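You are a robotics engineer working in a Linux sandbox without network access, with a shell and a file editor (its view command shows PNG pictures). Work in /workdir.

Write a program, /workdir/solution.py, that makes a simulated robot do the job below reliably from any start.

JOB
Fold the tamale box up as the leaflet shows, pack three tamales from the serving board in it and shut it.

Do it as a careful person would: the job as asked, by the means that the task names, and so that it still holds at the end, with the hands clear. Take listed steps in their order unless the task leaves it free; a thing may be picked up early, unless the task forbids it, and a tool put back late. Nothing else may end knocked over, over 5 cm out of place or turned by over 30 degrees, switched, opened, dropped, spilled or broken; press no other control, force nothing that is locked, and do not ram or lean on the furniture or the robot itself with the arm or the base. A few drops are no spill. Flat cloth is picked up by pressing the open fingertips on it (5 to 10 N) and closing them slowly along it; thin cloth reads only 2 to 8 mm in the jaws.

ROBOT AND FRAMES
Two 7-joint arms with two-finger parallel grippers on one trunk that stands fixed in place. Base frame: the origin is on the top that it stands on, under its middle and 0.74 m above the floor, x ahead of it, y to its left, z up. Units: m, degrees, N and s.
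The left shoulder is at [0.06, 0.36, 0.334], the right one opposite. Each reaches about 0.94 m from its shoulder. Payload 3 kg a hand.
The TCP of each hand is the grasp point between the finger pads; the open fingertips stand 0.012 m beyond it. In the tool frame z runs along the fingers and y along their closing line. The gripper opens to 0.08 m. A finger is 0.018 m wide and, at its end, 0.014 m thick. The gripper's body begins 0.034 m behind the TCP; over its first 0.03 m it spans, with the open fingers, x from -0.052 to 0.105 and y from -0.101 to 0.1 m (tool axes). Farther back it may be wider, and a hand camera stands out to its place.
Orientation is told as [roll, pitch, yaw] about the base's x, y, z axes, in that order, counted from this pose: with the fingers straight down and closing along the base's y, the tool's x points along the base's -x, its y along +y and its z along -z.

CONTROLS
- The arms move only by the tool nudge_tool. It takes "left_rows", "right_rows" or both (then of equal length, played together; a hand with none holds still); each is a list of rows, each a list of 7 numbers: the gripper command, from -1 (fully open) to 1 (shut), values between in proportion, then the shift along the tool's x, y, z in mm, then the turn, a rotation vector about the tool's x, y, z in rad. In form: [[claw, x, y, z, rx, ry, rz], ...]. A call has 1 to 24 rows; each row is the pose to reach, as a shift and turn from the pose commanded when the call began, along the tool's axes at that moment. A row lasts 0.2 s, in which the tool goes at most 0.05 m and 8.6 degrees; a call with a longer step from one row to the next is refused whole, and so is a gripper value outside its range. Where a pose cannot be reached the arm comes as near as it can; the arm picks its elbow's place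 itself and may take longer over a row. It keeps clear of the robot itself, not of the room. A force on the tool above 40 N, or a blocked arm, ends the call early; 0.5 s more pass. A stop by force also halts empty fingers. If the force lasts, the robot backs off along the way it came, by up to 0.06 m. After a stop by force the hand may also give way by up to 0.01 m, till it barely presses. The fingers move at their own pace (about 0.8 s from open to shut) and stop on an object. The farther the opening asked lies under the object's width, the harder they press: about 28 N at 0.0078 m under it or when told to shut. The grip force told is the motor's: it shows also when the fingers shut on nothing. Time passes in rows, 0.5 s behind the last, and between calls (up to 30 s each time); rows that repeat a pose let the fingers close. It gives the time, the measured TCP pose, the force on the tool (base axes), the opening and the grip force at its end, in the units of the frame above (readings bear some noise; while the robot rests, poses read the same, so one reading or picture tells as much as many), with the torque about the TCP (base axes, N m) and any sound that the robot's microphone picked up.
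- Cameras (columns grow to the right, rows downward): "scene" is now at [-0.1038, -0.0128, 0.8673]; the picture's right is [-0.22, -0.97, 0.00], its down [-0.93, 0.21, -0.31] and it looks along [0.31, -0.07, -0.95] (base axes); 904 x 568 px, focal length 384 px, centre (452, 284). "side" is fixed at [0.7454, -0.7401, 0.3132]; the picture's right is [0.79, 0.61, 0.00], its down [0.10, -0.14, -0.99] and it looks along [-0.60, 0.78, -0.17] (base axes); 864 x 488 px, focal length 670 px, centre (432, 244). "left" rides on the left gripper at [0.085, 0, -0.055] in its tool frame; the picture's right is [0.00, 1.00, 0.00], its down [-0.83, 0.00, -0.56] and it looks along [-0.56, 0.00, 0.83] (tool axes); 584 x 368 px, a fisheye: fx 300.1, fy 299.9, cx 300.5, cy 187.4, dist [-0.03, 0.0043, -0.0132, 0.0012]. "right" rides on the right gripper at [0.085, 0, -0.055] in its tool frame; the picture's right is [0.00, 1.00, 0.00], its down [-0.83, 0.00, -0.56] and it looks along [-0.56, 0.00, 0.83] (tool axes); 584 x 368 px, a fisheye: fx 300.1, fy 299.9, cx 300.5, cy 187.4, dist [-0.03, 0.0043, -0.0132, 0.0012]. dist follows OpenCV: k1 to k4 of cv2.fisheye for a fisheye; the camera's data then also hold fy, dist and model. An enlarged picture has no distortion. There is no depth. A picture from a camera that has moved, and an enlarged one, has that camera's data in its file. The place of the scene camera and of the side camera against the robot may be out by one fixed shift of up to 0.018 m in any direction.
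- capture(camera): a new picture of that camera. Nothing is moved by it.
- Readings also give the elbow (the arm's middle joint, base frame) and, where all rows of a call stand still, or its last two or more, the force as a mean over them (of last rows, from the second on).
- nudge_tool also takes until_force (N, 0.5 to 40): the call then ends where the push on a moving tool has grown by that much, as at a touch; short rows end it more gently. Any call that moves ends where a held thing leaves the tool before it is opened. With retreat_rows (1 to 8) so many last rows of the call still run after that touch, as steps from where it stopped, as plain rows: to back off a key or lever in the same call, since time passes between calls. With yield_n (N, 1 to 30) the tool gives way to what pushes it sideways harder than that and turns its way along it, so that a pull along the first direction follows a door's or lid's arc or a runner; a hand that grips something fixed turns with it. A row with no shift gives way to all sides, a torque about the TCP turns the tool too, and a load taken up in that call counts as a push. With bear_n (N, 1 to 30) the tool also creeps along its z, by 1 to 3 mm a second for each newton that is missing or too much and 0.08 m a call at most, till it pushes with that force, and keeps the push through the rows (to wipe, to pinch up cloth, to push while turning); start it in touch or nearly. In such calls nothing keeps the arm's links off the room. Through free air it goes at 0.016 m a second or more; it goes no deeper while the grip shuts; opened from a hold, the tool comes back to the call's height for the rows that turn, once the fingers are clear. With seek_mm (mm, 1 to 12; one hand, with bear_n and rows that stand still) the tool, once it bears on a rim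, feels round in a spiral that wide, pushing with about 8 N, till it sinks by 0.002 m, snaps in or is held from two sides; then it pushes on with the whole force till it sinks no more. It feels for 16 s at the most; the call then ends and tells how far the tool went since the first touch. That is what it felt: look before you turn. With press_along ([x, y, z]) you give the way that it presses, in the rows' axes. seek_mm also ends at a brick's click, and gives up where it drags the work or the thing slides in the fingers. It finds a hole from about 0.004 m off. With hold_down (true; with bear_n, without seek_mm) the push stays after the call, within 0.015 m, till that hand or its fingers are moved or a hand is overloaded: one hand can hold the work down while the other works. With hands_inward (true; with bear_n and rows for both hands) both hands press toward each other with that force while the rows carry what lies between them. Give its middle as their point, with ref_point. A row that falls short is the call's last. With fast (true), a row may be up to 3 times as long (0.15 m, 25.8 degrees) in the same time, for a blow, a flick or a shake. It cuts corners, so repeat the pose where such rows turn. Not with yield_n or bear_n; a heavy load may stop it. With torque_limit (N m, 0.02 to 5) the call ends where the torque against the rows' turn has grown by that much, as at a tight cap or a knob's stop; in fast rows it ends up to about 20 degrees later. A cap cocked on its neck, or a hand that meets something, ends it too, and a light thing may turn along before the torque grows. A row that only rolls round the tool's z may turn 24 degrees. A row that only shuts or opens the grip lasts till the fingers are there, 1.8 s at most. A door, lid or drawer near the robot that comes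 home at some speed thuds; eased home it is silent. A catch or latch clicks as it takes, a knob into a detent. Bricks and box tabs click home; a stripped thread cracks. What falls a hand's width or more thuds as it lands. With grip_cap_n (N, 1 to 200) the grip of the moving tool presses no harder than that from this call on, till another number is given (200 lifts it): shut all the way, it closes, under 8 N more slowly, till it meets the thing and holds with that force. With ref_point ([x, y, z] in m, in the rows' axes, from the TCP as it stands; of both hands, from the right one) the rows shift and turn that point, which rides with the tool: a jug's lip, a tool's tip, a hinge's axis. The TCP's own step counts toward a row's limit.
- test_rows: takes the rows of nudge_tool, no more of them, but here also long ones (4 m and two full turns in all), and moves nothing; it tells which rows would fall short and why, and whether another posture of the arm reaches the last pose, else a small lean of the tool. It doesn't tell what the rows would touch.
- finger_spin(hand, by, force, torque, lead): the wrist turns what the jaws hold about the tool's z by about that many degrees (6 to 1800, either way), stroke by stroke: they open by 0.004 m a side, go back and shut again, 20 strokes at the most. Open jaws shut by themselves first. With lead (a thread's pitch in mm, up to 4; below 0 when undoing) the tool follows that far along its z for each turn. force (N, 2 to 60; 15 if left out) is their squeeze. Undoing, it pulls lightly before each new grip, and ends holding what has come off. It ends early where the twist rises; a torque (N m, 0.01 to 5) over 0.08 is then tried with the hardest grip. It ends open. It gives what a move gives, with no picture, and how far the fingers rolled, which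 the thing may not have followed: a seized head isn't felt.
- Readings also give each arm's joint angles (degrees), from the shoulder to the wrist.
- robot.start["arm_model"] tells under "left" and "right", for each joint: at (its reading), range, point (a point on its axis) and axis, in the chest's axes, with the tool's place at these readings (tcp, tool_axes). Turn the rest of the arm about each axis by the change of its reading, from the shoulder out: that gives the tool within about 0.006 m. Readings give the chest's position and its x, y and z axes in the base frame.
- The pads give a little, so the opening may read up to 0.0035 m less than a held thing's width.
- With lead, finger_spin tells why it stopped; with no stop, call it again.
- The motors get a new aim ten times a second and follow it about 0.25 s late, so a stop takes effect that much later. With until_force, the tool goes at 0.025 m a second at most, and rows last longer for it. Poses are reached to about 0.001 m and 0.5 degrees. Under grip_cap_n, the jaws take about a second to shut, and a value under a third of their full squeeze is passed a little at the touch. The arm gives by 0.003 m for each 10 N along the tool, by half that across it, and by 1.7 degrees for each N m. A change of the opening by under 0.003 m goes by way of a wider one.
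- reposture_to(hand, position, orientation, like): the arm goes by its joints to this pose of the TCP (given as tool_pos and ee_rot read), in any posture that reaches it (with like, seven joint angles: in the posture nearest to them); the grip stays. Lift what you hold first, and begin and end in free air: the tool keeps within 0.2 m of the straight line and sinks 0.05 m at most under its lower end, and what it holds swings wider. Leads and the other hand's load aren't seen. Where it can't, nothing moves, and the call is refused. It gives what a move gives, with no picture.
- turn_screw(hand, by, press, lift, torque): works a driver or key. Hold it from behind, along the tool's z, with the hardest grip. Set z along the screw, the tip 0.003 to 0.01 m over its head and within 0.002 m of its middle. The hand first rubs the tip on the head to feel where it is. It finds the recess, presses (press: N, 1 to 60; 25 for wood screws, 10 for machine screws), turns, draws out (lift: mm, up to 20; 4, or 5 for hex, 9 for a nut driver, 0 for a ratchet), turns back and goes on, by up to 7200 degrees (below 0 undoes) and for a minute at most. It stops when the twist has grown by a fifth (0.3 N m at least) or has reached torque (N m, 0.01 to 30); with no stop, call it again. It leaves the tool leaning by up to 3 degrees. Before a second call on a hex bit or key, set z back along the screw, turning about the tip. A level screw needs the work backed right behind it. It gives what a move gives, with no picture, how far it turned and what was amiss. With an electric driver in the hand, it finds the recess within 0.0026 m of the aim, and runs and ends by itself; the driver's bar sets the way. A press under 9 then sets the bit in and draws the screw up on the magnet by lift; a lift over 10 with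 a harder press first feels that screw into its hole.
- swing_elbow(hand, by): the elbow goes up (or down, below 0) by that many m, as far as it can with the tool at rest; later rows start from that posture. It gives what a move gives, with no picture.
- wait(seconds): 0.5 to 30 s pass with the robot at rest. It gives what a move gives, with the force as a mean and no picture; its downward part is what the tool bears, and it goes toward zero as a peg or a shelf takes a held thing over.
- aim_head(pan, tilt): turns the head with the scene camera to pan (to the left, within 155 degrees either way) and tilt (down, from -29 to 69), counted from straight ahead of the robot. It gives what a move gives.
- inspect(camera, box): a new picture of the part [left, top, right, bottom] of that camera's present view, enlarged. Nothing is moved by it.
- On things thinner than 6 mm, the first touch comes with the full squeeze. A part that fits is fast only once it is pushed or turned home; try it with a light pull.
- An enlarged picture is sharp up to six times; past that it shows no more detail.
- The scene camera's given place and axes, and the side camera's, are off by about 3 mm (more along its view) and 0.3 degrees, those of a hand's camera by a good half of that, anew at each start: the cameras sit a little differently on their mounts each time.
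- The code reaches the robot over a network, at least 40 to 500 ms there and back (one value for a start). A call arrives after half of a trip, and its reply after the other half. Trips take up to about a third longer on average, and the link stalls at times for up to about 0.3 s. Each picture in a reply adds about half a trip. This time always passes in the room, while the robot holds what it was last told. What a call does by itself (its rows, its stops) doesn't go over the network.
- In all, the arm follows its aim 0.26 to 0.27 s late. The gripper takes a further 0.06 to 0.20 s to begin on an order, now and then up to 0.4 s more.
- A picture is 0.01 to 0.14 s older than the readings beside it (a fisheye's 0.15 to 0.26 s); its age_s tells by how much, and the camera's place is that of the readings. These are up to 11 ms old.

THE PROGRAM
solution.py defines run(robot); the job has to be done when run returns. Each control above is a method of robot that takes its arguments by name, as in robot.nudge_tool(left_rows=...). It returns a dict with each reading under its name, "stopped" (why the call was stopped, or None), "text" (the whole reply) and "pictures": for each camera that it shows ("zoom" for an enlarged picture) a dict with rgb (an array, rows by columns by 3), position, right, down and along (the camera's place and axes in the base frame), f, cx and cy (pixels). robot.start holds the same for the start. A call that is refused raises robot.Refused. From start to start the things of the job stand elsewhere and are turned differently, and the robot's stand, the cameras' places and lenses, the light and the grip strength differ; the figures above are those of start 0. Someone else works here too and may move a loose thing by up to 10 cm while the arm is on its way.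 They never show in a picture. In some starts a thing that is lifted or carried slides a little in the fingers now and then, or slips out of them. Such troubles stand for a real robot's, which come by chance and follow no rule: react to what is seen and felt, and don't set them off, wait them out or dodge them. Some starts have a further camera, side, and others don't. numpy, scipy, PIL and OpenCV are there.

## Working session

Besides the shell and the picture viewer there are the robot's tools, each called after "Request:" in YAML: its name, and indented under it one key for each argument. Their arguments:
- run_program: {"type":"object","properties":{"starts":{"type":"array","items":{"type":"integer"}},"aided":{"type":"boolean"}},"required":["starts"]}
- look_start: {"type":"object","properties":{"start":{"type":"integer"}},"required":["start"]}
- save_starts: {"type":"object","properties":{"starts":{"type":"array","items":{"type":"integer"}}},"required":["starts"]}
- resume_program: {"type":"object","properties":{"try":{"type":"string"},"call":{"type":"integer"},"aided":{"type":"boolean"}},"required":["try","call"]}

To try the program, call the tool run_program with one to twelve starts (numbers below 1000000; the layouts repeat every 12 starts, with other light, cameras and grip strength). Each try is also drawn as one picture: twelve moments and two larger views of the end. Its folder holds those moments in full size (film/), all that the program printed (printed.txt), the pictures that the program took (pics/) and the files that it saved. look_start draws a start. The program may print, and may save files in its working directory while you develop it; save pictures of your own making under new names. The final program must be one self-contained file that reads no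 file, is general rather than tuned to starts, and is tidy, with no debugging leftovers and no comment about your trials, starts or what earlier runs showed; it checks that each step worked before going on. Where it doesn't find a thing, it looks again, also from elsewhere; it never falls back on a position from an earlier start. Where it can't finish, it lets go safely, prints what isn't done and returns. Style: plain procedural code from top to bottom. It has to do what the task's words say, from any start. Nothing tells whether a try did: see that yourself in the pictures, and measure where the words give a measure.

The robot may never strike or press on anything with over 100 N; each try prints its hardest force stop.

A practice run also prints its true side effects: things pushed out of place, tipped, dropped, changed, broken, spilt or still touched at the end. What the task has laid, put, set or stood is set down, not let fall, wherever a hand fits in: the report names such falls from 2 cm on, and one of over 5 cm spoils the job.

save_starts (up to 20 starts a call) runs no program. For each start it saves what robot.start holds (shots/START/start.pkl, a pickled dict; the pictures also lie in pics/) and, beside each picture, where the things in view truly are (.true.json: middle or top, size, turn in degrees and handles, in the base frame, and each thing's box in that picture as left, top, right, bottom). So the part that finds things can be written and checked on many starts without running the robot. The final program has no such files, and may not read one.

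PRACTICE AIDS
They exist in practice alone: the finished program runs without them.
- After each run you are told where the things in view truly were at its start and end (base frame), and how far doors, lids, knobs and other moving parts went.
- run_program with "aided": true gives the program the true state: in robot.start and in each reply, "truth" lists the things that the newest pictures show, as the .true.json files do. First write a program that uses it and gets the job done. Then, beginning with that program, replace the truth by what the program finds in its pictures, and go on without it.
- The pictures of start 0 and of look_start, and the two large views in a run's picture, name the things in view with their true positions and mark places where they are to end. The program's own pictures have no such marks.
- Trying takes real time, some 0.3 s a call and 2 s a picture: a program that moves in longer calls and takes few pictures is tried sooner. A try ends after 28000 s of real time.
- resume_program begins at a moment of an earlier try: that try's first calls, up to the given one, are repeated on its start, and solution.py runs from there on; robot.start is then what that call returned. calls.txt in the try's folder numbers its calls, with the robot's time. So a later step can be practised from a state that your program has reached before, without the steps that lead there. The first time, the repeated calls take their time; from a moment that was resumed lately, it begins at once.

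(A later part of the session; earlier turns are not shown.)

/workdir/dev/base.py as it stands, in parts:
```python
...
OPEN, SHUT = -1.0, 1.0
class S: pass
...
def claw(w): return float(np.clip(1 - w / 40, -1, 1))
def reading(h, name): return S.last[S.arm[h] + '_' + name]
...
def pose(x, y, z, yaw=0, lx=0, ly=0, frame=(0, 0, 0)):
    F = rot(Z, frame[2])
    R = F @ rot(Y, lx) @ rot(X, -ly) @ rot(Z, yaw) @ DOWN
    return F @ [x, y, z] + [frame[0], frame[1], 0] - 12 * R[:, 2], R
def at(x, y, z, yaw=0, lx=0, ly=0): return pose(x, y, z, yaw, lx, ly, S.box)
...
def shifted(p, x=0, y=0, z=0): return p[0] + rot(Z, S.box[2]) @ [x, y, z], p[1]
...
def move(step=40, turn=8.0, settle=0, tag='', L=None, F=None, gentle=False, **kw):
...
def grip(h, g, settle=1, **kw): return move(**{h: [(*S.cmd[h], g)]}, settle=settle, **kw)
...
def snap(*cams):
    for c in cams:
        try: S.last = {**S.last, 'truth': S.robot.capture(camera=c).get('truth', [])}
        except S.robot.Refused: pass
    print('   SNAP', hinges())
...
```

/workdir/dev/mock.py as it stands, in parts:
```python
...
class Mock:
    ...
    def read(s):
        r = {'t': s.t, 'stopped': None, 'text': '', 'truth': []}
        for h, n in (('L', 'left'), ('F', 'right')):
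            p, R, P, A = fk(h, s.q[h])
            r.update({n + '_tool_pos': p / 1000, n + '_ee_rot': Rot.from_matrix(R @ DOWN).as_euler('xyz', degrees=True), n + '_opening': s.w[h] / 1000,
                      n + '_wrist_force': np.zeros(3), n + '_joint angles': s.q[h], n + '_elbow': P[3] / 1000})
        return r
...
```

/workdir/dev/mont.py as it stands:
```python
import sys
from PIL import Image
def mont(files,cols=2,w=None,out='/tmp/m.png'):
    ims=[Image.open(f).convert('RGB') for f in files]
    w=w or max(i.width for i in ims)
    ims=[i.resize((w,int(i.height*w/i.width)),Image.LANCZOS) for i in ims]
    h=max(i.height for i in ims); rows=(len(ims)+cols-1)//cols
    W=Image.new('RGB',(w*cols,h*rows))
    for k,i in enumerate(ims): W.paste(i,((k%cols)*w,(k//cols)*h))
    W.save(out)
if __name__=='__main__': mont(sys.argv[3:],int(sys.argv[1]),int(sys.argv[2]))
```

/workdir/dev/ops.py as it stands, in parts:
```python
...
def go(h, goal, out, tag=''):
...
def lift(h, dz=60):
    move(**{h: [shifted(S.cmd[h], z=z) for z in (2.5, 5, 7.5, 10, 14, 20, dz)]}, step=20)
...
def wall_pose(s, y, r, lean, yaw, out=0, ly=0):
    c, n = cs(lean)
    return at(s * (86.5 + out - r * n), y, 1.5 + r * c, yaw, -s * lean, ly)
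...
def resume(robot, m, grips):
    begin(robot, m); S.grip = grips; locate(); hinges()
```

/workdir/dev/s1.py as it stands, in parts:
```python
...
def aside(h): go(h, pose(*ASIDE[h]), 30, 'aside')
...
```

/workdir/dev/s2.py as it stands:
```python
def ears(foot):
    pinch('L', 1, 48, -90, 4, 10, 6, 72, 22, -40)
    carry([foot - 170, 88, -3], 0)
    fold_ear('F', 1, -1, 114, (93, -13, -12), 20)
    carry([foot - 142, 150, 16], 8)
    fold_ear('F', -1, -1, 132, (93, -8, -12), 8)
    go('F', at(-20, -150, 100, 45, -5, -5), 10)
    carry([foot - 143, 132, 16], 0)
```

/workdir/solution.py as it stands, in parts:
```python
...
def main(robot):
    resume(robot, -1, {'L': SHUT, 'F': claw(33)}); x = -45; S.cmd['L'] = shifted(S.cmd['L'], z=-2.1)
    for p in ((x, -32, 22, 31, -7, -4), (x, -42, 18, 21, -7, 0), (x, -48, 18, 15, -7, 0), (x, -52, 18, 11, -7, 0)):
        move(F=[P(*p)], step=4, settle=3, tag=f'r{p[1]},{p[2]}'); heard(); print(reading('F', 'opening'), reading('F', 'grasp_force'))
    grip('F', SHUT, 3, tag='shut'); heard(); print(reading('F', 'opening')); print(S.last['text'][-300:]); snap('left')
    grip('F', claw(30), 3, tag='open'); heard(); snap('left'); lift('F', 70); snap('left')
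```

Request:
resume_program:
  try: "058_start7"
  call: 117
  aided: true

```text
start 7: the program ran to its end; ended at 289 s after 12 calls; force stops 0; side effects: tamale box left side is still touched; picture: runs/059_start7/film.png
truly, at the start (base frame, m): tamale box middle [0.139, -0.133, 0.002], turned 174.0 degrees; tamale middle [0.146, 0.195, 0.022], turned -180.0 degrees; tamale box inside top [0.139, -0.135, 0.003], turned 174.0 degrees; tamale middle [0.228, 0.195, 0.022], turned -175.0 degrees; tamale middle [0.064, 0.195, 0.022], turned 175.0 degrees; box leaflet middle [0.466, -0.182, 0.133], turned -87.0 degrees; door lever middle [0.772, 0.612, 0.281], turned to -0.0 degrees (shut 0.0, open 40.0); tamale box left front ear middle [0.261, -0.045, 0.002], turned to -0.0 degrees (shut 90.0, open 0.0); serving board middle [0.146, 0.195, 0.006], turned -90.0 degrees; tamale box left side middle [0.252, -0.144, 0.002], turned to -0.0 degrees (shut 90.0, open 0.0)
truly, at the end (base frame, m): tamale box middle [0.226, -0.132, 0.002], turned 164.0 degrees; tamale middle [0.146, 0.195, 0.022], turned -180.0 degrees; tamale box inside top [0.226, -0.134, 0.003], turned 164.0 degrees; tamale middle [0.228, 0.195, 0.022], turned -175.0 degrees; tamale middle [0.064, 0.195, 0.022], turned 175.0 degrees; tamale box left side middle [0.309, -0.156, 0.028], turned to 89.6 degrees (shut 90.0, open 0.0); tamale box left back ear middle [0.281, -0.252, 0.028], turned to -0.1 degrees (shut 90.0, open 0.0); tamale box wall top middle [0.246, -0.064, 0.056], turned to 69.7 degrees (shut 90.0, open 0.0); tamale box right front ear middle [0.19, -0.048, 0.029], turned to 89.6 degrees (shut 90.0, open 0.0); tamale box inner wall middle [0.245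, -0.068, 0.031], turned to 108.5 degrees (shut 90.0, open 0.0); tamale box front wall middle [0.247, -0.061, 0.028], turned to 89.8 degrees (shut 90.0, open 0.0); tamale box back wall middle [0.198, -0.229, 0.002], turned to 0.0 degrees (shut 90.0, open 0.0); tamale box right side middle [0.142, -0.108, 0.028], turned to 88.4 degrees (shut 90.0, open 0.0); tamale box left front ear middle [0.301, -0.08, 0.028], turned to 89.6 degrees (shut 90.0, open 0.0); tamale box left lid wing middle [0.268, -0.352, 0.002], turned to 0.8 degrees (shut 90.0, open 0.0); box leaflet middle [0.466, -0.182, 0.133], turned -87.0 degrees
truly, parts that move: door lever turns from 0 (shut) to 40 (open) degrees: -0 at the start, -0 to -0 on the way, -0 at the end; tamale box left front ear turns from 90 (shut) to 0 (open) degrees: -0 at the start, -0 to 131.2 on the way, 89.6 at the end; tamale box left side turns from 90 (shut) to 0 (open) degrees: -0 at the start, -0 to 99.3 on the way, 89.6 at the end; tamale box right side turns from 90 (shut) to 0 (open) degrees: 154.5 at the start, 78.4 to 155.3 on the way, 88.4 at the end; tamale box right front ear turns from 90 (shut) to 0 (open) degrees: -56.1 at the start, -59.6 to 124.4 on the way, 89.6 at the end; tamale box right back ear turns from 90 (shut) to 0 (open) degrees: -56 at the start, -59.6 to -23.7 on the way, -23.7 at the end; tamale box front wall turns from 90 (shut) to 0 (open) degrees: 0 at the start, -2.2 to 90.5 on the way, 89.8 at the end; tamale box left back ear turns from 90 (shut) to 0 (open) degrees: 0 at the start, -0.1 to 0 on the way, -0.1 at the end
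r-32,22 t=276 F=[-44.5 -61.6 20.6] e=[0.3 -0.2 0.7] f=[-0.2 1.4 3.3] q4,5=147,-43  | front=90 inner=50 Ffe=90 Fs=90 Nbe=-24 Nfe=90 Ns=90 top=97 box=[227.0 131.0 16.0]
0.0313 0.8
r-42,18 t=278 F=[-44.5 -65.4 19.6] e=[0.5 1.1 1.6] f=[-0.1 2.5 4.7] q4,5=146,-41  | front=90 inner=62 Ffe=90 Fs=90 Nfe=90 Ns=90 top=97 box=[228.0 131.0 16.0]
0.0228 10.4
r-48,18 t=280 F=[-44.1 -68.5 20.8] e=[0.9 1.0 2.8] f=[0.1 2.5 4.8] q4,5=146,-41  | front=89 inner=86 Ffe=90 Fs=90 Nfe=90 Ns=90 top=81 box=[228.0 131.0 17.0]
0.0177 16.2
   STOP r-52,18 in row 4 (left hand): the held thing left the tool; the commanded pose is now the measured o 3
r-52,18 t=283 F=[-45.4 -70.4 19.3] e=[-0.4 1.1 1.3] f=[-0.1 0.4 -0.3] q4,5=146,-42  | front=90 inner=108 Ffe=90 Fs=90 Nfe=90 Ns=90 top=70 box=[226.0 132.0 16.0]
0.0114 0.1
shut t=284 F=[-45.7 -71.3 19.0] e=[-0.7 0.2 1.0] f=[-1.8 -0.2 1.3] q4,5=146,-41  | front=90 inner=110 Ffe=90 Fs=90 Nfe=90 Ns=88 top=70 box=[226.0 132.0 16.0]
0.0089
5
right_joint angles: [-22.7, 17.9, 36.0, 164.0, -81.9, 10.4, 20.1]
right_elbow: [0.2243, -0.3732, 0.6157]
left joints allow a turn about the tool's z of: [320.0, -100.0]
chest position: [-0.0, -0.0, 0.3339]
chest axes: [[1.0, 0.0, 0.0], [0.0, 1.0, 0.0], [0.0, 0.0, 1.0]]
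head pan, tilt: [-8.9, 69.4]
   SNAP front=90 inner=110 Ffe=90 Fs=90 Nfe=90 Ns=88 top=70 box=[226.0 132.0 16.0]
open t=286 F=[-45.0 -71.4 18.9] e=[-0.0 0.1 0.9] f=[-0.3 0.2 0.2] q4,5=146,-41  | front=90 inner=109 Ffe=90 Fs=90 Nfe=90 Ns=88 top=70 box=[226.0 132.0 16.0]
   SNAP front=90 inner=109 Ffe=90 Fs=90 Nfe=90 Ns=88 top=70 box=[226.0 132.0 16.0]
   SNAP front=90 inner=108 Ffe=90 Fs=90 Nfe=90 Ns=88 top=70 box=[226.0 132.0 16.0]
```

```bash
cd /workdir; ls runs/059_start7/pics; python3 dev/mont.py 2 700 $(ls runs/059_start7/pics/*left.png | tail -3); sed -n 115,130p runs/059_start7/calls.txt
```

```text
163_left.json
163_left.png
165_left.json
165_left.png
167_left.json
167_left.png
115 270.2 s capture
116 272.4 s nudge_tool
117 273.6 s nudge_tool
118 274.7 s wait
119 276.3 s nudge_tool
120 277.9 s nudge_tool
121 279.9 s nudge_tool
122 281.2 s nudge_tool
123 282.9 s nudge_tool
124 284.5 s nudge_tool
125 284.6 s capture
126 286.3 s nudge_tool
127 286.4 s capture
128 288.9 s nudge_tool
129 289.1 s capture
```

View /tmp/m.png

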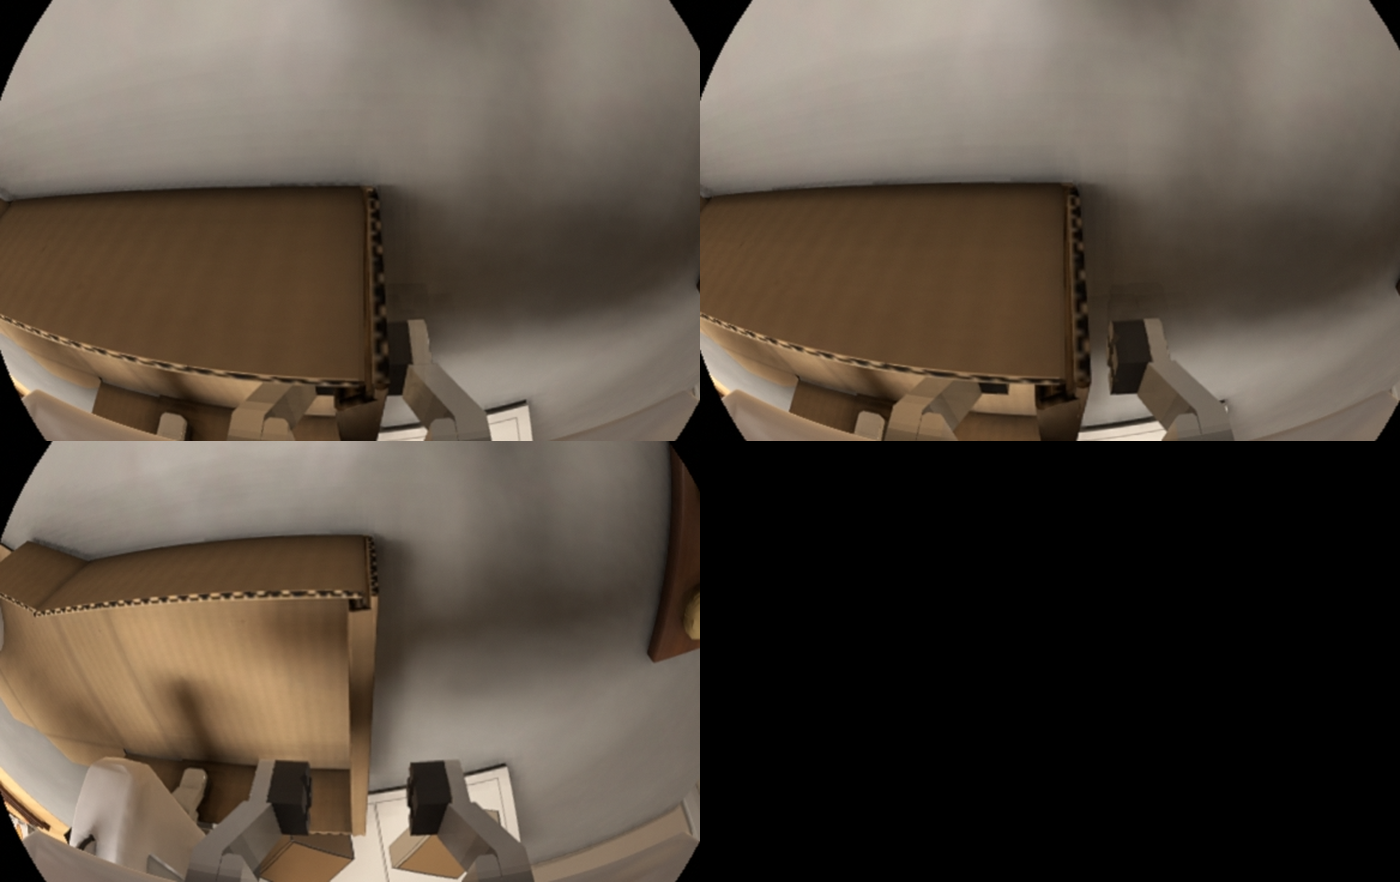

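```bash
cd /workdir; cat > dev/e32.py <<'E'
def main(robot):
    resume(robot, -1, {'L': SHUT, 'F': claw(30)}); x = -30; S.cmd['L'] = shifted(S.cmd['L'], z=-2.1)
    keys = set(S.last)
    move(F=[(*at(x, -70, 75, 0, -7, -5), SHUT)], settle=3)
    for z in (58, 55, 53, 51, 49, 47):
        move(F=[at(x, -70, z, 0, -7, -5)], step=2, settle=2, tag=f'z{z}'); print({k: S.last[k] for k in S.last if k not in keys})
    lift('F', 40); snap('left', 'right')
E
cat dev/base.py dev/ops.py dev/s1.py dev/s2.py dev/s3.py dev/e32.py > solution.py; python3 -c "import ast;ast.parse(open('solution.py').read())"
```

```text
(no output)
```

Request:
resume_program:
  try: "059_start7"
  call: 129
  aided: true

```text
start 7: the program ran to its end; ended at 304 s after 11 calls; force stops 0; side effects: tamale box left side is still touched; picture: runs/060_start7/film.png
truly, at the start (base frame, m): tamale box middle [0.139, -0.133, 0.002], turned 174.0 degrees; tamale middle [0.146, 0.195, 0.022], turned -180.0 degrees; tamale box inside top [0.139, -0.135, 0.003], turned 174.0 degrees; tamale middle [0.228, 0.195, 0.022], turned -175.0 degrees; tamale middle [0.064, 0.195, 0.022], turned 175.0 degrees; box leaflet middle [0.466, -0.182, 0.133], turned -87.0 degrees; door lever middle [0.772, 0.612, 0.281], turned to -0.0 degrees (shut 0.0, open 40.0); tamale box left front ear middle [0.261, -0.045, 0.002], turned to -0.0 degrees (shut 90.0, open 0.0); serving board middle [0.146, 0.195, 0.006], turned -90.0 degrees; tamale box left side middle [0.252, -0.144, 0.002], turned to -0.0 degrees (shut 90.0, open 0.0)
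truly, at the end (base frame, m): tamale box middle [0.226, -0.132, 0.002], turned 164.0 degrees; tamale middle [0.146, 0.195, 0.022], turned -180.0 degrees; tamale box inside top [0.225, -0.134, 0.003], turned 164.0 degrees; tamale middle [0.228, 0.195, 0.022], turned -175.0 degrees; tamale middle [0.064, 0.195, 0.022], turned 175.0 degrees; tamale box left side middle [0.309, -0.156, 0.028], turned to 89.6 degrees (shut 90.0, open 0.0); tamale box left back ear middle [0.282, -0.252, 0.028], turned to -0.1 degrees (shut 90.0, open 0.0); tamale box wall top middle [0.245, -0.064, 0.056], turned to 70.3 degrees (shut 90.0, open 0.0); tamale box inner wall middle [0.244, -0.069, 0.031], turned to 105.0 degrees (shut 90.0, open 0.0); tamale box right front ear middle [0.19, -0.048, 0.028], turned to 89.6 degrees (shut 90.0, open 0.0); tamale box front wall middle [0.246, -0.061, 0.028], turned to 89.5 degrees (shut 90.0, open 0.0); tamale box back wall middle [0.198, -0.229, 0.002], turned to 0.1 degrees (shut 90.0, open 0.0); tamale box left front ear middle [0.3, -0.08, 0.028], turned to 89.6 degrees (shut 90.0, open 0.0); tamale box right side middle [0.142, -0.108, 0.028], turned to 89.8 degrees (shut 90.0, open 0.0); tamale box left lid wing middle [0.269, -0.352, 0.002], turned to 0.8 degrees (shut 90.0, open 0.0); box leaflet middle [0.466, -0.182, 0.133], turned -87.0 degrees
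truly, parts that move: door lever turns from 0 (shut) to 40 (open) degrees: -0 at the start, -0 to -0 on the way, -0 at the end; tamale box left front ear turns from 90 (shut) to 0 (open) degrees: -0 at the start, -0 to 90 on the way, 89.6 at the end; tamale box left side turns from 90 (shut) to 0 (open) degrees: -0 at the start, -0 to 90 on the way, 89.6 at the end; tamale box inner wall turns from 90 (shut) to 0 (open) degrees: 46.7 at the start, 46.7 to 109.6 on the way, 105 at the end; tamale box front wall turns from 90 (shut) to 0 (open) degrees: 90 at the start, 88.9 to 90.5 on the way, 89.5 at the end; tamale box wall top turns from 90 (shut) to 0 (open) degrees: 96.5 at the start, 69.7 to 97.3 on the way, 70.3 at the end; tamale box left back ear turns from 90 (shut) to 0 (open) degrees: -0.1 at the start, -0.1 to -0.1 on the way, -0.1 at the end; tamale box right side turns from 90 (shut) to 0 (open) degrees: 90 at the start, 89.8 to 90 on the way, 89.8 at the end
z58 t=295 F=[-29.0 -69.4 59.5] e=[1.0 0.6 1.5] f=[-0.3 -0.4 2.5] q4,5=150,-32  | front=90 inner=106 Ffe=90 Fs=90 Nfe=90 Ns=90 top=70 box=[226.0 132.0 16.0]
{"left joints allow a turn about the tool's z of": [320.0, -110.0]}
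z55 t=296 F=[-29.0 -69.5 59.1] e=[1.0 0.5 4.1] f=[1.4 -0.7 9.6] q4,5=150,-32  | front=90 inner=105 Ffe=90 Fs=90 Nfe=90 Ns=90 top=70 box=[226.0 132.0 16.0]
{"left joints allow a turn about the tool's z of": [320.0, -110.0]}
z53 t=298 F=[-29.0 -69.2 59.0] e=[1.0 0.8 6.0] f=[0.6 -3.6 13.7] q4,5=150,-32  | front=90 inner=105 Ffe=90 Fs=90 Nfe=90 Ns=90 top=70 box=[225.0 132.0 16.0]
{"left joints allow a turn about the tool's z of": [320.0, -110.0]}
z51 t=299 F=[-29.2 -68.8 58.8] e=[0.8 1.2 7.8] f=[-2.9 -4.5 19.5] q4,5=150,-32  | front=90 inner=106 Ffe=90 Fs=90 Nfe=90 Ns=90 top=70 box=[226.0 132.0 16.0]
{"left joints allow a turn about the tool's z of": [320.0, -110.0]}
z49 t=300 F=[-29.2 -68.7 58.8] e=[0.8 1.3 9.8] f=[-2.7 -4.2 25.1] q4,5=150,-32  | front=90 inner=106 Ffe=90 Fs=90 Nfe=90 Ns=90 top=70 box=[226.0 132.0 16.0]
{"left joints allow a turn about the tool's z of": [320.0, -110.0]}
z47 t=301 F=[-29.2 -68.6 58.7] e=[0.8 1.4 11.7] f=[-3.5 -5.4 30.9] q4,5=150,-32  | front=90 inner=106 Ffe=90 Fs=90 Nfe=90 Ns=90 top=70 box=[226.0 132.0 16.0]
{"left joints allow a turn about the tool's z of": [320.0, -110.0]}
   SNAP front=90 inner=105 Ffe=90 Fs=90 Nfe=90 Ns=90 top=70 box=[226.0 132.0 16.0]
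```

```bash
cd /workdir; ls runs/060_start7/pics; python3 dev/mont.py 2 760 $(ls runs/060_start7/pics/*.png | tail -2)
```

```text
169_left.json
169_left.png
180_left.json
180_left.png
181_right.json
181_right.png
```

View /tmp/m.png

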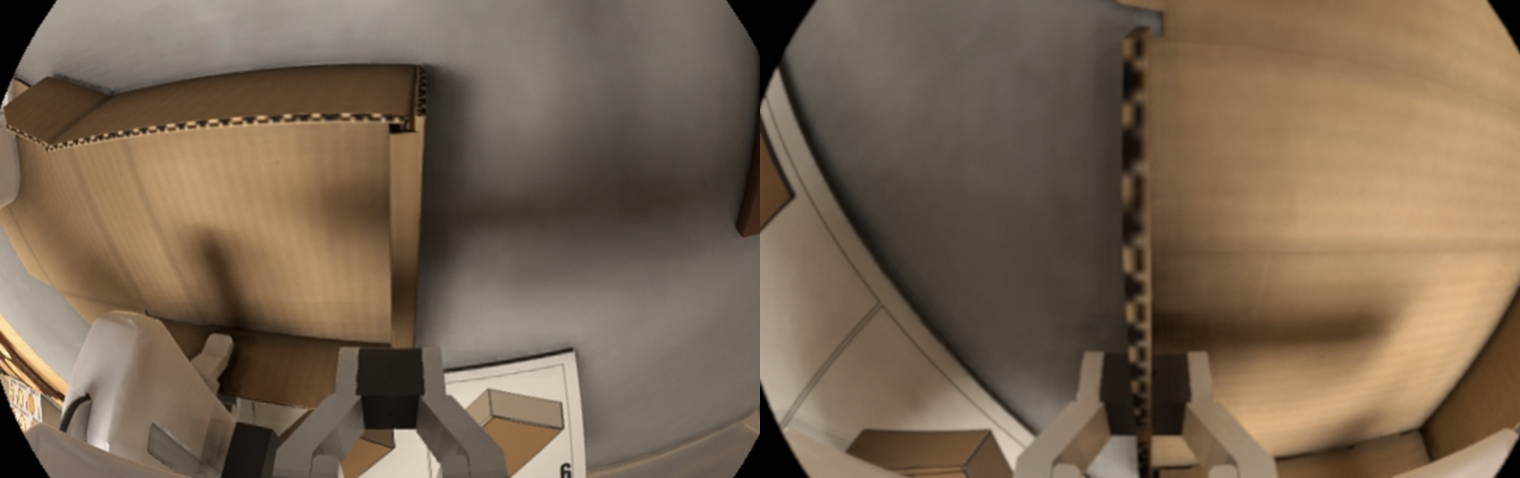

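```bash
cd /workdir; cat > dev/e32.py <<'E'
def main(robot):
    resume(robot, -1, {'L': SHUT, 'F': SHUT}); S.cmd['L'] = shifted(S.cmd['L'], z=-2.1); S.hold = ('L', 1, 48, -90, 22); S.lean = 0
    go('F', pose(260, -150, 140, 10), 20); aside('F')
    move(L=[(*wall_pose(1, 48, 23, 0, -90), claw(40))], settle=3); move(L=[wall_pose(1, -20, 30, 0, -90), wall_pose(1, -30, 80, 0, -90, 0, -8), at(20, -60, 75, -90, 0, -5)], step=15, settle=3, tag='look')
    snap('right')
    for b in ([150, 100, 300, 230], [290, 100, 440, 230]): robot.inspect(camera='right', box=b)
E
cat dev/base.py dev/ops.py dev/s1.py dev/s2.py dev/s3.py dev/e32.py > solution.py; python3 -c "import ast;ast.parse(open('solution.py').read())"; ls runs/002_start8/pics/*.png runs/003_start8/pics/*.png
```

```text
runs/002_start8/pics/000_left.png
runs/002_start8/pics/000_right.png
runs/002_start8/pics/000_scene.png
runs/002_start8/pics/000_side.png
runs/002_start8/pics/001_zoom.png
runs/002_start8/pics/002_zoom.png
runs/002_start8/pics/003_zoom.png
runs/002_start8/pics/004_zoom.png
runs/002_start8/pics/005_zoom.png
runs/002_start8/pics/006_zoom.png
runs/002_start8/pics/007_zoom.png
runs/002_start8/pics/008_zoom.png
runs/002_start8/pics/009_zoom.png
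runs/003_start8/pics/000_left.png
runs/003_start8/pics/000_right.png
runs/003_start8/pics/000_scene.png
runs/003_start8/pics/000_side.png
runs/003_start8/pics/010_left.png
runs/003_start8/pics/011_right.png
runs/003_start8/pics/012_scene.png
runs/003_start8/pics/013_side.png
```

Request:
resume_program:
  try: "060_start7"
  call: 140
  aided: true

```text
start 7: the program ran to its end; ended at 319 s after 8 calls; force stops 0; side effects: none; picture: runs/061_start7/film.png
truly, at the start (base frame, m): tamale box middle [0.139, -0.133, 0.002], turned 174.0 degrees; tamale middle [0.146, 0.195, 0.022], turned -180.0 degrees; tamale box inside top [0.139, -0.135, 0.003], turned 174.0 degrees; tamale middle [0.228, 0.195, 0.022], turned -175.0 degrees; tamale middle [0.064, 0.195, 0.022], turned 175.0 degrees; box leaflet middle [0.466, -0.182, 0.133], turned -87.0 degrees; door lever middle [0.772, 0.612, 0.281], turned to -0.0 degrees (shut 0.0, open 40.0); tamale box left front ear middle [0.261, -0.045, 0.002], turned to -0.0 degrees (shut 90.0, open 0.0); serving board middle [0.146, 0.195, 0.006], turned -90.0 degrees; tamale box left side middle [0.252, -0.144, 0.002], turned to -0.0 degrees (shut 90.0, open 0.0)
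truly, at the end (base frame, m): tamale box middle [0.225, -0.132, 0.002], turned 164.0 degrees; tamale middle [0.146, 0.195, 0.022], turned -180.0 degrees; tamale box inside top [0.224, -0.133, 0.003], turned 164.0 degrees; tamale middle [0.228, 0.195, 0.022], turned -175.0 degrees; tamale middle [0.064, 0.195, 0.022], turned 175.0 degrees; tamale box inner wall middle [0.248, -0.05, 0.06], turned to 54.2 degrees (shut 90.0, open 0.0); tamale box wall top middle [0.255, -0.027, 0.045], turned to 49.4 degrees (shut 90.0, open 0.0); tamale box left front ear middle [0.31, -0.078, 0.036], turned to 80.7 degrees (shut 90.0, open 0.0); tamale box front wall middle [0.25, -0.043, 0.021], turned to 48.4 degrees (shut 90.0, open 0.0); tamale box right front ear middle [0.188, -0.045, 0.029], turned to 84.5 degrees (shut 90.0, open 0.0); tamale box left side middle [0.316, -0.158, 0.027], turned to 72.3 degrees (shut 90.0, open 0.0); tamale box right side middle [0.14, -0.108, 0.028], turned to 87.1 degrees (shut 90.0, open 0.0); tamale box back wall middle [0.197, -0.229, 0.002], turned to 0.0 degrees (shut 90.0, open 0.0); tamale box left back ear middle [0.288, -0.254, 0.027], turned to -0.1 degrees (shut 90.0, open 0.0); tamale box right back ear middle [0.102, -0.198, 0.027], turned to -23.7 degrees (shut 90.0, open 0.0); box leaflet middle [0.466, -0.182, 0.133], turned -87.0 degrees
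truly, parts that move: door lever turns from 0 (shut) to 40 (open) degrees: -0 at the start, -0 to -0 on the way, -0 at the end; tamale box left front ear turns from 90 (shut) to 0 (open) degrees: -0 at the start, -0 to 90 on the way, 80.7 at the end; tamale box left side turns from 90 (shut) to 0 (open) degrees: -0 at the start, -0 to 89.6 on the way, 72.3 at the end; tamale box left back ear turns from 90 (shut) to 0 (open) degrees: -0.1 at the start, -0.1 to -0.1 on the way, -0.1 at the end; tamale box wall top turns from 90 (shut) to 0 (open) degrees: 69.9 at the start, 49.4 to 70.3 on the way, 49.4 at the end; tamale box right front ear turns from 90 (shut) to 0 (open) degrees: 89.6 at the start, 84.5 to 90 on the way, 84.5 at the end; tamale box inner wall turns from 90 (shut) to 0 (open) degrees: 106.1 at the start, 54.2 to 106.1 on the way, 54.2 at the end; tamale box front wall turns from 90 (shut) to 0 (open) degrees: 89.6 at the start, 48.4 to 90.5 on the way, 48.4 at the end
aside t=313 F=[4.8 -378.4 189.6] e=[-0.2 -0.4 -0.4] f=[0.0 0.7 -0.1] q4,5=161,-30  | front=51 inner=61 Ffe=87 Fs=90 Ns=87 top=54 box=[226.0 132.0 16.0]
look t=319 L=[20.7 -61.2 75.0] e=[0.7 -1.2 0.0] f=[0.2 -0.4 0.2] q4,5=160,-32  | front=48 inner=54 Ffe=81 Fs=72 Nbe=-24 Nfe=84 Ns=87 top=49 box=[225.0 132.0 16.0]
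   SNAP front=48 inner=54 Ffe=81 Fs=72 Nbe=-24 Nfe=84 Ns=87 top=49 box=[225.0 132.0 16.0]
```

```bash
cd /workdir; ls runs/061_start7/pics; python3 dev/mont.py 2 760 $(ls runs/061_start7/pics/*.png | tail -3) runs/002_start8/pics/006_zoom.png
```

```text
182_right.json
182_right.png
189_right.json
189_right.png
190_zoom.json
190_zoom.png
191_zoom.json
191_zoom.png
```

View /tmp/m.png

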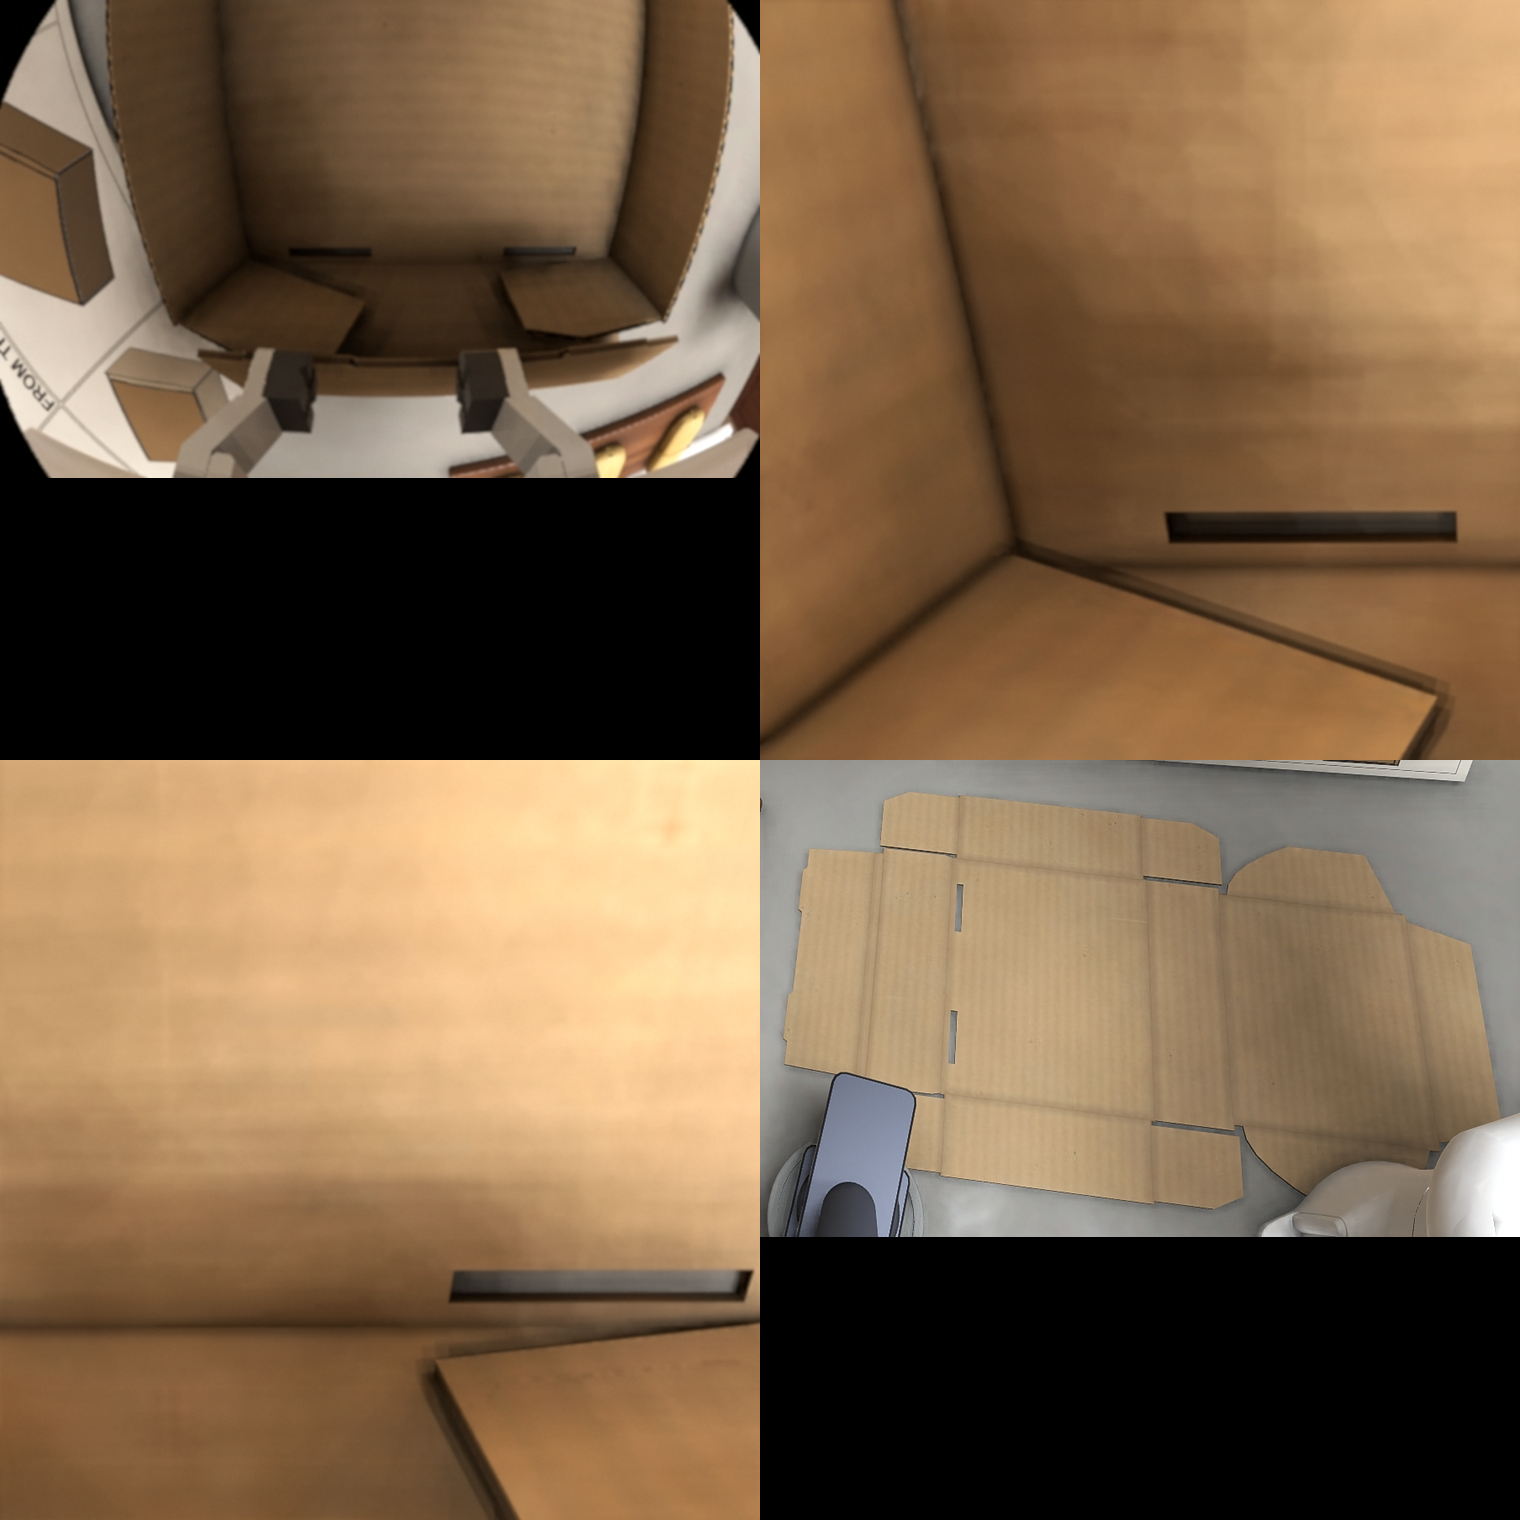

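```bash
cd /workdir; cat > dev/e32.py <<'E'
def news():
    print('    ', round(1000 * reading('F', 'opening'), 1), reading('F', 'grasp_force'), {k: S.last[k] for k in S.last if k not in S.keys and 'allow' not in k})
def main(robot):
    resume(robot, -1, {'L': SHUT, 'F': claw(11)}); x = -45; S.cmd['L'] = shifted(S.cmd['L'], z=-2.1); S.keys = set(S.last)
    grip('F', SHUT, 4, tag='shut', grip_cap_n=10); news()
    for k in range(3): move(F=[shifted(S.cmd['F'], z=-3)], step=1.5, settle=2, tag='down'); news()
    grip('F', claw(30), 3, tag='open', grip_cap_n=200); news(); lift('F', 70); snap('left')
E
cat dev/base.py dev/ops.py dev/s1.py dev/s2.py dev/s3.py dev/e32.py > solution.py; python3 -c "import ast;ast.parse(open('solution.py').read())"
```

```text
(no output)
```

Request:
resume_program:
  try: "059_start7"
  call: 123
  aided: true

```text
start 7: the program ran to its end; ended at 295 s after 8 calls; force stops 0; side effects: tamale box left side is still touched; picture: runs/062_start7/film.png
truly, at the start (base frame, m): tamale box middle [0.139, -0.133, 0.002], turned 174.0 degrees; tamale middle [0.146, 0.195, 0.022], turned -180.0 degrees; tamale box inside top [0.139, -0.135, 0.003], turned 174.0 degrees; tamale middle [0.228, 0.195, 0.022], turned -175.0 degrees; tamale middle [0.064, 0.195, 0.022], turned 175.0 degrees; box leaflet middle [0.466, -0.182, 0.133], turned -87.0 degrees; door lever middle [0.772, 0.612, 0.281], turned to -0.0 degrees (shut 0.0, open 40.0); tamale box left front ear middle [0.261, -0.045, 0.002], turned to -0.0 degrees (shut 90.0, open 0.0); serving board middle [0.146, 0.195, 0.006], turned -90.0 degrees; tamale box left side middle [0.252, -0.144, 0.002], turned to -0.0 degrees (shut 90.0, open 0.0)
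truly, at the end (base frame, m): tamale box middle [0.226, -0.132, 0.002], turned 164.0 degrees; tamale middle [0.146, 0.195, 0.022], turned -180.0 degrees; tamale box inside top [0.225, -0.134, 0.003], turned 164.0 degrees; tamale middle [0.228, 0.195, 0.022], turned -175.0 degrees; tamale middle [0.064, 0.195, 0.022], turned 175.0 degrees; tamale box left side middle [0.309, -0.156, 0.028], turned to 89.5 degrees (shut 90.0, open 0.0); tamale box left back ear middle [0.281, -0.252, 0.028], turned to -0.1 degrees (shut 90.0, open 0.0); tamale box wall top middle [0.245, -0.064, 0.056], turned to 70.1 degrees (shut 90.0, open 0.0); tamale box right front ear middle [0.19, -0.048, 0.028], turned to 89.6 degrees (shut 90.0, open 0.0); tamale box inner wall middle [0.244, -0.069, 0.031], turned to 105.3 degrees (shut 90.0, open 0.0); tamale box front wall middle [0.246, -0.061, 0.028], turned to 89.5 degrees (shut 90.0, open 0.0); tamale box right side middle [0.142, -0.108, 0.028], turned to 89.9 degrees (shut 90.0, open 0.0); tamale box back wall middle [0.198, -0.229, 0.002], turned to 0.1 degrees (shut 90.0, open 0.0); tamale box left front ear middle [0.3, -0.08, 0.028], turned to 89.6 degrees (shut 90.0, open 0.0); tamale box left lid wing middle [0.269, -0.352, 0.002], turned to 0.8 degrees (shut 90.0, open 0.0); box leaflet middle [0.466, -0.182, 0.133], turned -87.0 degrees
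truly, parts that move: door lever turns from 0 (shut) to 40 (open) degrees: -0 at the start, -0 to -0 on the way, -0 at the end; tamale box left front ear turns from 90 (shut) to 0 (open) degrees: -0 at the start, -0 to 89.6 on the way, 89.6 at the end; tamale box left side turns from 90 (shut) to 0 (open) degrees: -0 at the start, -0 to 90 on the way, 89.5 at the end; tamale box inner wall turns from 90 (shut) to 0 (open) degrees: 46.7 at the start, 46.7 to 105.7 on the way, 105.3 at the end; tamale box front wall turns from 90 (shut) to 0 (open) degrees: 90 at the start, 88.9 to 90 on the way, 89.5 at the end; tamale box wall top turns from 90 (shut) to 0 (open) degrees: 96.5 at the start, 69.6 to 97.3 on the way, 70.1 at the end; tamale box left back ear turns from 90 (shut) to 0 (open) degrees: -0.1 at the start, -0.1 to -0.1 on the way, -0.1 at the end; tamale box right side turns from 90 (shut) to 0 (open) degrees: 90 at the start, 89.9 to 90 on the way, 89.9 at the end
shut t=286 F=[-44.2 -69.8 20.6] e=[-0.1 -0.1 -0.2] f=[1.0 1.3 10.9] q4,5=146,-42  | front=90 inner=104 Ffe=90 Fs=90 Ns=90 top=71 box=[227.0 131.0 16.0]
     12.5 8.7 {}
down t=287 F=[-43.9 -69.7 17.7] e=[0.2 -0.0 -0.1] f=[-0.7 3.4 11.7] q4,5=146,-42  | front=90 inner=104 Ffe=90 Fs=90 Ns=90 top=70 box=[227.0 131.0 16.0]
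     12.7 8.7 {}
down t=289 F=[-44.3 -69.4 14.1] e=[-0.2 0.3 -0.7] f=[0.2 -1.1 12.5] q4,5=146,-43  | front=90 inner=105 Ffe=90 Fs=90 Ns=90 top=70 box=[227.0 131.0 16.0]
     13.0 9.2 {}
down t=290 F=[-44.4 -69.4 13.8] e=[-0.3 0.3 2.0] f=[-0.2 -3.2 18.3] q4,5=146,-43  | front=90 inner=106 Ffe=90 Fs=90 Ns=90 top=70 box=[227.0 131.0 16.0]
     12.5 9.3 {}
open t=293 F=[-44.8 -69.4 14.0] e=[-0.8 0.3 2.2] f=[-0.3 0.0 0.1] q4,5=146,-43  | front=90 inner=106 Ffe=90 Fs=90 Ns=90 top=70 box=[226.0 132.0 16.0]
     30.1 0.0 {}
   SNAP front=90 inner=105 Ffe=90 Fs=90 Nfe=90 Ns=90 top=70 box=[226.0 132.0 16.0]
```

```bash
cd /workdir; python3 - <<'E'
s=open('dev/e32.py').read()
s=s.replace("tag='shut', grip_cap_n=10)","tag='shut')").replace(", grip_cap_n=200","").replace("for k in range(3): move(F=[shifted(S.cmd['F'], z=-3)], step=1.5","for k in range(4): move(F=[shifted(S.cmd['F'], z=-2.5)], step=1.5")
open('dev/e32.py','w').write(s)
E
cat dev/base.py dev/ops.py dev/s1.py dev/s2.py dev/s3.py dev/e32.py > solution.py; python3 -c "import ast;ast.parse(open('solution.py').read())"
```

```text
(no output)
```

Request:
resume_program:
  try: "059_start7"
  call: 123
  aided: true

```text
start 7: the program ran to its end; ended at 297 s after 9 calls; force stops 0; side effects: tamale box left side is still touched; picture: runs/063_start7/film.png
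truly, at the start (base frame, m): tamale box middle [0.139, -0.133, 0.002], turned 174.0 degrees; tamale middle [0.146, 0.195, 0.022], turned -180.0 degrees; tamale box inside top [0.139, -0.135, 0.003], turned 174.0 degrees; tamale middle [0.228, 0.195, 0.022], turned -175.0 degrees; tamale middle [0.064, 0.195, 0.022], turned 175.0 degrees; box leaflet middle [0.466, -0.182, 0.133], turned -87.0 degrees; door lever middle [0.772, 0.612, 0.281], turned to -0.0 degrees (shut 0.0, open 40.0); tamale box left front ear middle [0.261, -0.045, 0.002], turned to -0.0 degrees (shut 90.0, open 0.0); serving board middle [0.146, 0.195, 0.006], turned -90.0 degrees; tamale box left side middle [0.252, -0.144, 0.002], turned to -0.0 degrees (shut 90.0, open 0.0)
truly, at the end (base frame, m): tamale box middle [0.226, -0.132, 0.002], turned 164.0 degrees; tamale middle [0.146, 0.195, 0.022], turned -180.0 degrees; tamale box inside top [0.225, -0.134, 0.003], turned 164.0 degrees; tamale middle [0.228, 0.195, 0.022], turned -175.0 degrees; tamale middle [0.064, 0.195, 0.022], turned 175.0 degrees; tamale box left side middle [0.309, -0.156, 0.028], turned to 89.9 degrees (shut 90.0, open 0.0); tamale box left back ear middle [0.282, -0.252, 0.028], turned to -0.1 degrees (shut 90.0, open 0.0); tamale box wall top middle [0.246, -0.064, 0.055], turned to 85.2 degrees (shut 90.0, open 0.0); tamale box right front ear middle [0.19, -0.048, 0.029], turned to 89.6 degrees (shut 90.0, open 0.0); tamale box inner wall middle [0.244, -0.067, 0.029], turned to 94.0 degrees (shut 90.0, open 0.0); tamale box front wall middle [0.246, -0.061, 0.028], turned to 89.5 degrees (shut 90.0, open 0.0); tamale box right side middle [0.142, -0.108, 0.028], turned to 89.0 degrees (shut 90.0, open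 0.0); tamale box back wall middle [0.198, -0.229, 0.002], turned to 0.0 degrees (shut 90.0, open 0.0); tamale box left front ear middle [0.3, -0.08, 0.028], turned to 89.6 degrees (shut 90.0, open 0.0); tamale box left lid wing middle [0.269, -0.352, 0.002], turned to 0.8 degrees (shut 90.0, open 0.0); box leaflet middle [0.466, -0.182, 0.133], turned -87.0 degrees
truly, parts that move: door lever turns from 0 (shut) to 40 (open) degrees: -0 at the start, -0 to -0 on the way, -0 at the end; tamale box left front ear turns from 90 (shut) to 0 (open) degrees: -0 at the start, -0 to 90 on the way, 89.6 at the end; tamale box left side turns from 90 (shut) to 0 (open) degrees: -0 at the start, -0 to 90 on the way, 89.9 at the end; tamale box right front ear turns from 90 (shut) to 0 (open) degrees: 89.6 at the start, 89.6 to 90 on the way, 89.6 at the end; tamale box inner wall turns from 90 (shut) to 0 (open) degrees: 103.8 at the start, 94 to 107.4 on the way, 94 at the end; tamale box front wall turns from 90 (shut) to 0 (open) degrees: 89.5 at the start, 89.5 to 90.4 on the way, 89.5 at the end; tamale box wall top turns from 90 (shut) to 0 (open) degrees: 70.7 at the start, 70.6 to 85.2 on the way, 85.2 at the end; tamale box left back ear turns from 90 (shut) to 0 (open) degrees: -0.1 at the start, -0.1 to -0.1 on the way, -0.1 at the end
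shut t=286 F=[-45.0 -71.0 19.8] e=[-1.0 -1.3 -1.0] f=[-0.3 -0.3 11.5] q4,5=146,-42  | front=90 inner=107 Ffe=90 Fs=90 Nfe=90 Ns=89 top=73 box=[227.0 132.0 17.0]
     9.2 37.3 {}
down t=287 F=[-45.0 -71.0 19.7] e=[-1.0 -1.3 1.4] f=[-1.4 -1.6 16.7] q4,5=146,-42  | front=90 inner=107 Ffe=90 Fs=90 Nfe=90 Ns=89 top=73 box=[227.0 132.0 17.0]
     9.2 37.1 {}
down t=289 F=[-45.0 -70.7 19.6] e=[-1.0 -1.0 3.8] f=[-3.2 -5.9 25.8] q4,5=146,-42  | front=90 inner=106 Ffe=90 Fs=90 Nfe=90 Ns=89 top=74 box=[227.0 132.0 17.0]
     9.2 36.5 {}
down t=290 F=[-45.1 -70.5 19.3] e=[-1.0 -0.8 6.0] f=[-3.9 -7.6 31.6] q4,5=146,-42  | front=90 inner=105 Ffe=90 Fs=90 Nfe=90 Ns=89 top=75 box=[227.0 132.0 17.0]
     9.3 36.5 {}
down t=292 F=[-44.9 -70.1 18.7] e=[-0.8 -0.4 7.9] f=[-1.9 -6.9 35.9] q4,5=146,-43  | front=90 inner=101 Ffe=90 Fs=90 Nfe=90 Ns=89 top=80 box=[227.0 132.0 17.0]
     9.3 37.4 {'heard': 'click, click'}
open t=294 F=[-45.7 -70.6 18.5] e=[-1.6 -0.9 7.7] f=[-0.3 0.3 -0.0] q4,5=146,-43  | front=90 inner=99 Ffe=90 Fs=90 Nfe=90 Ns=89 top=80 box=[226.0 132.0 16.0]
     30.1 0.2 {}
   SNAP front=90 inner=94 Ffe=90 Fs=90 Nfe=90 Ns=89 top=85 box=[226.0 132.0 16.0]
```

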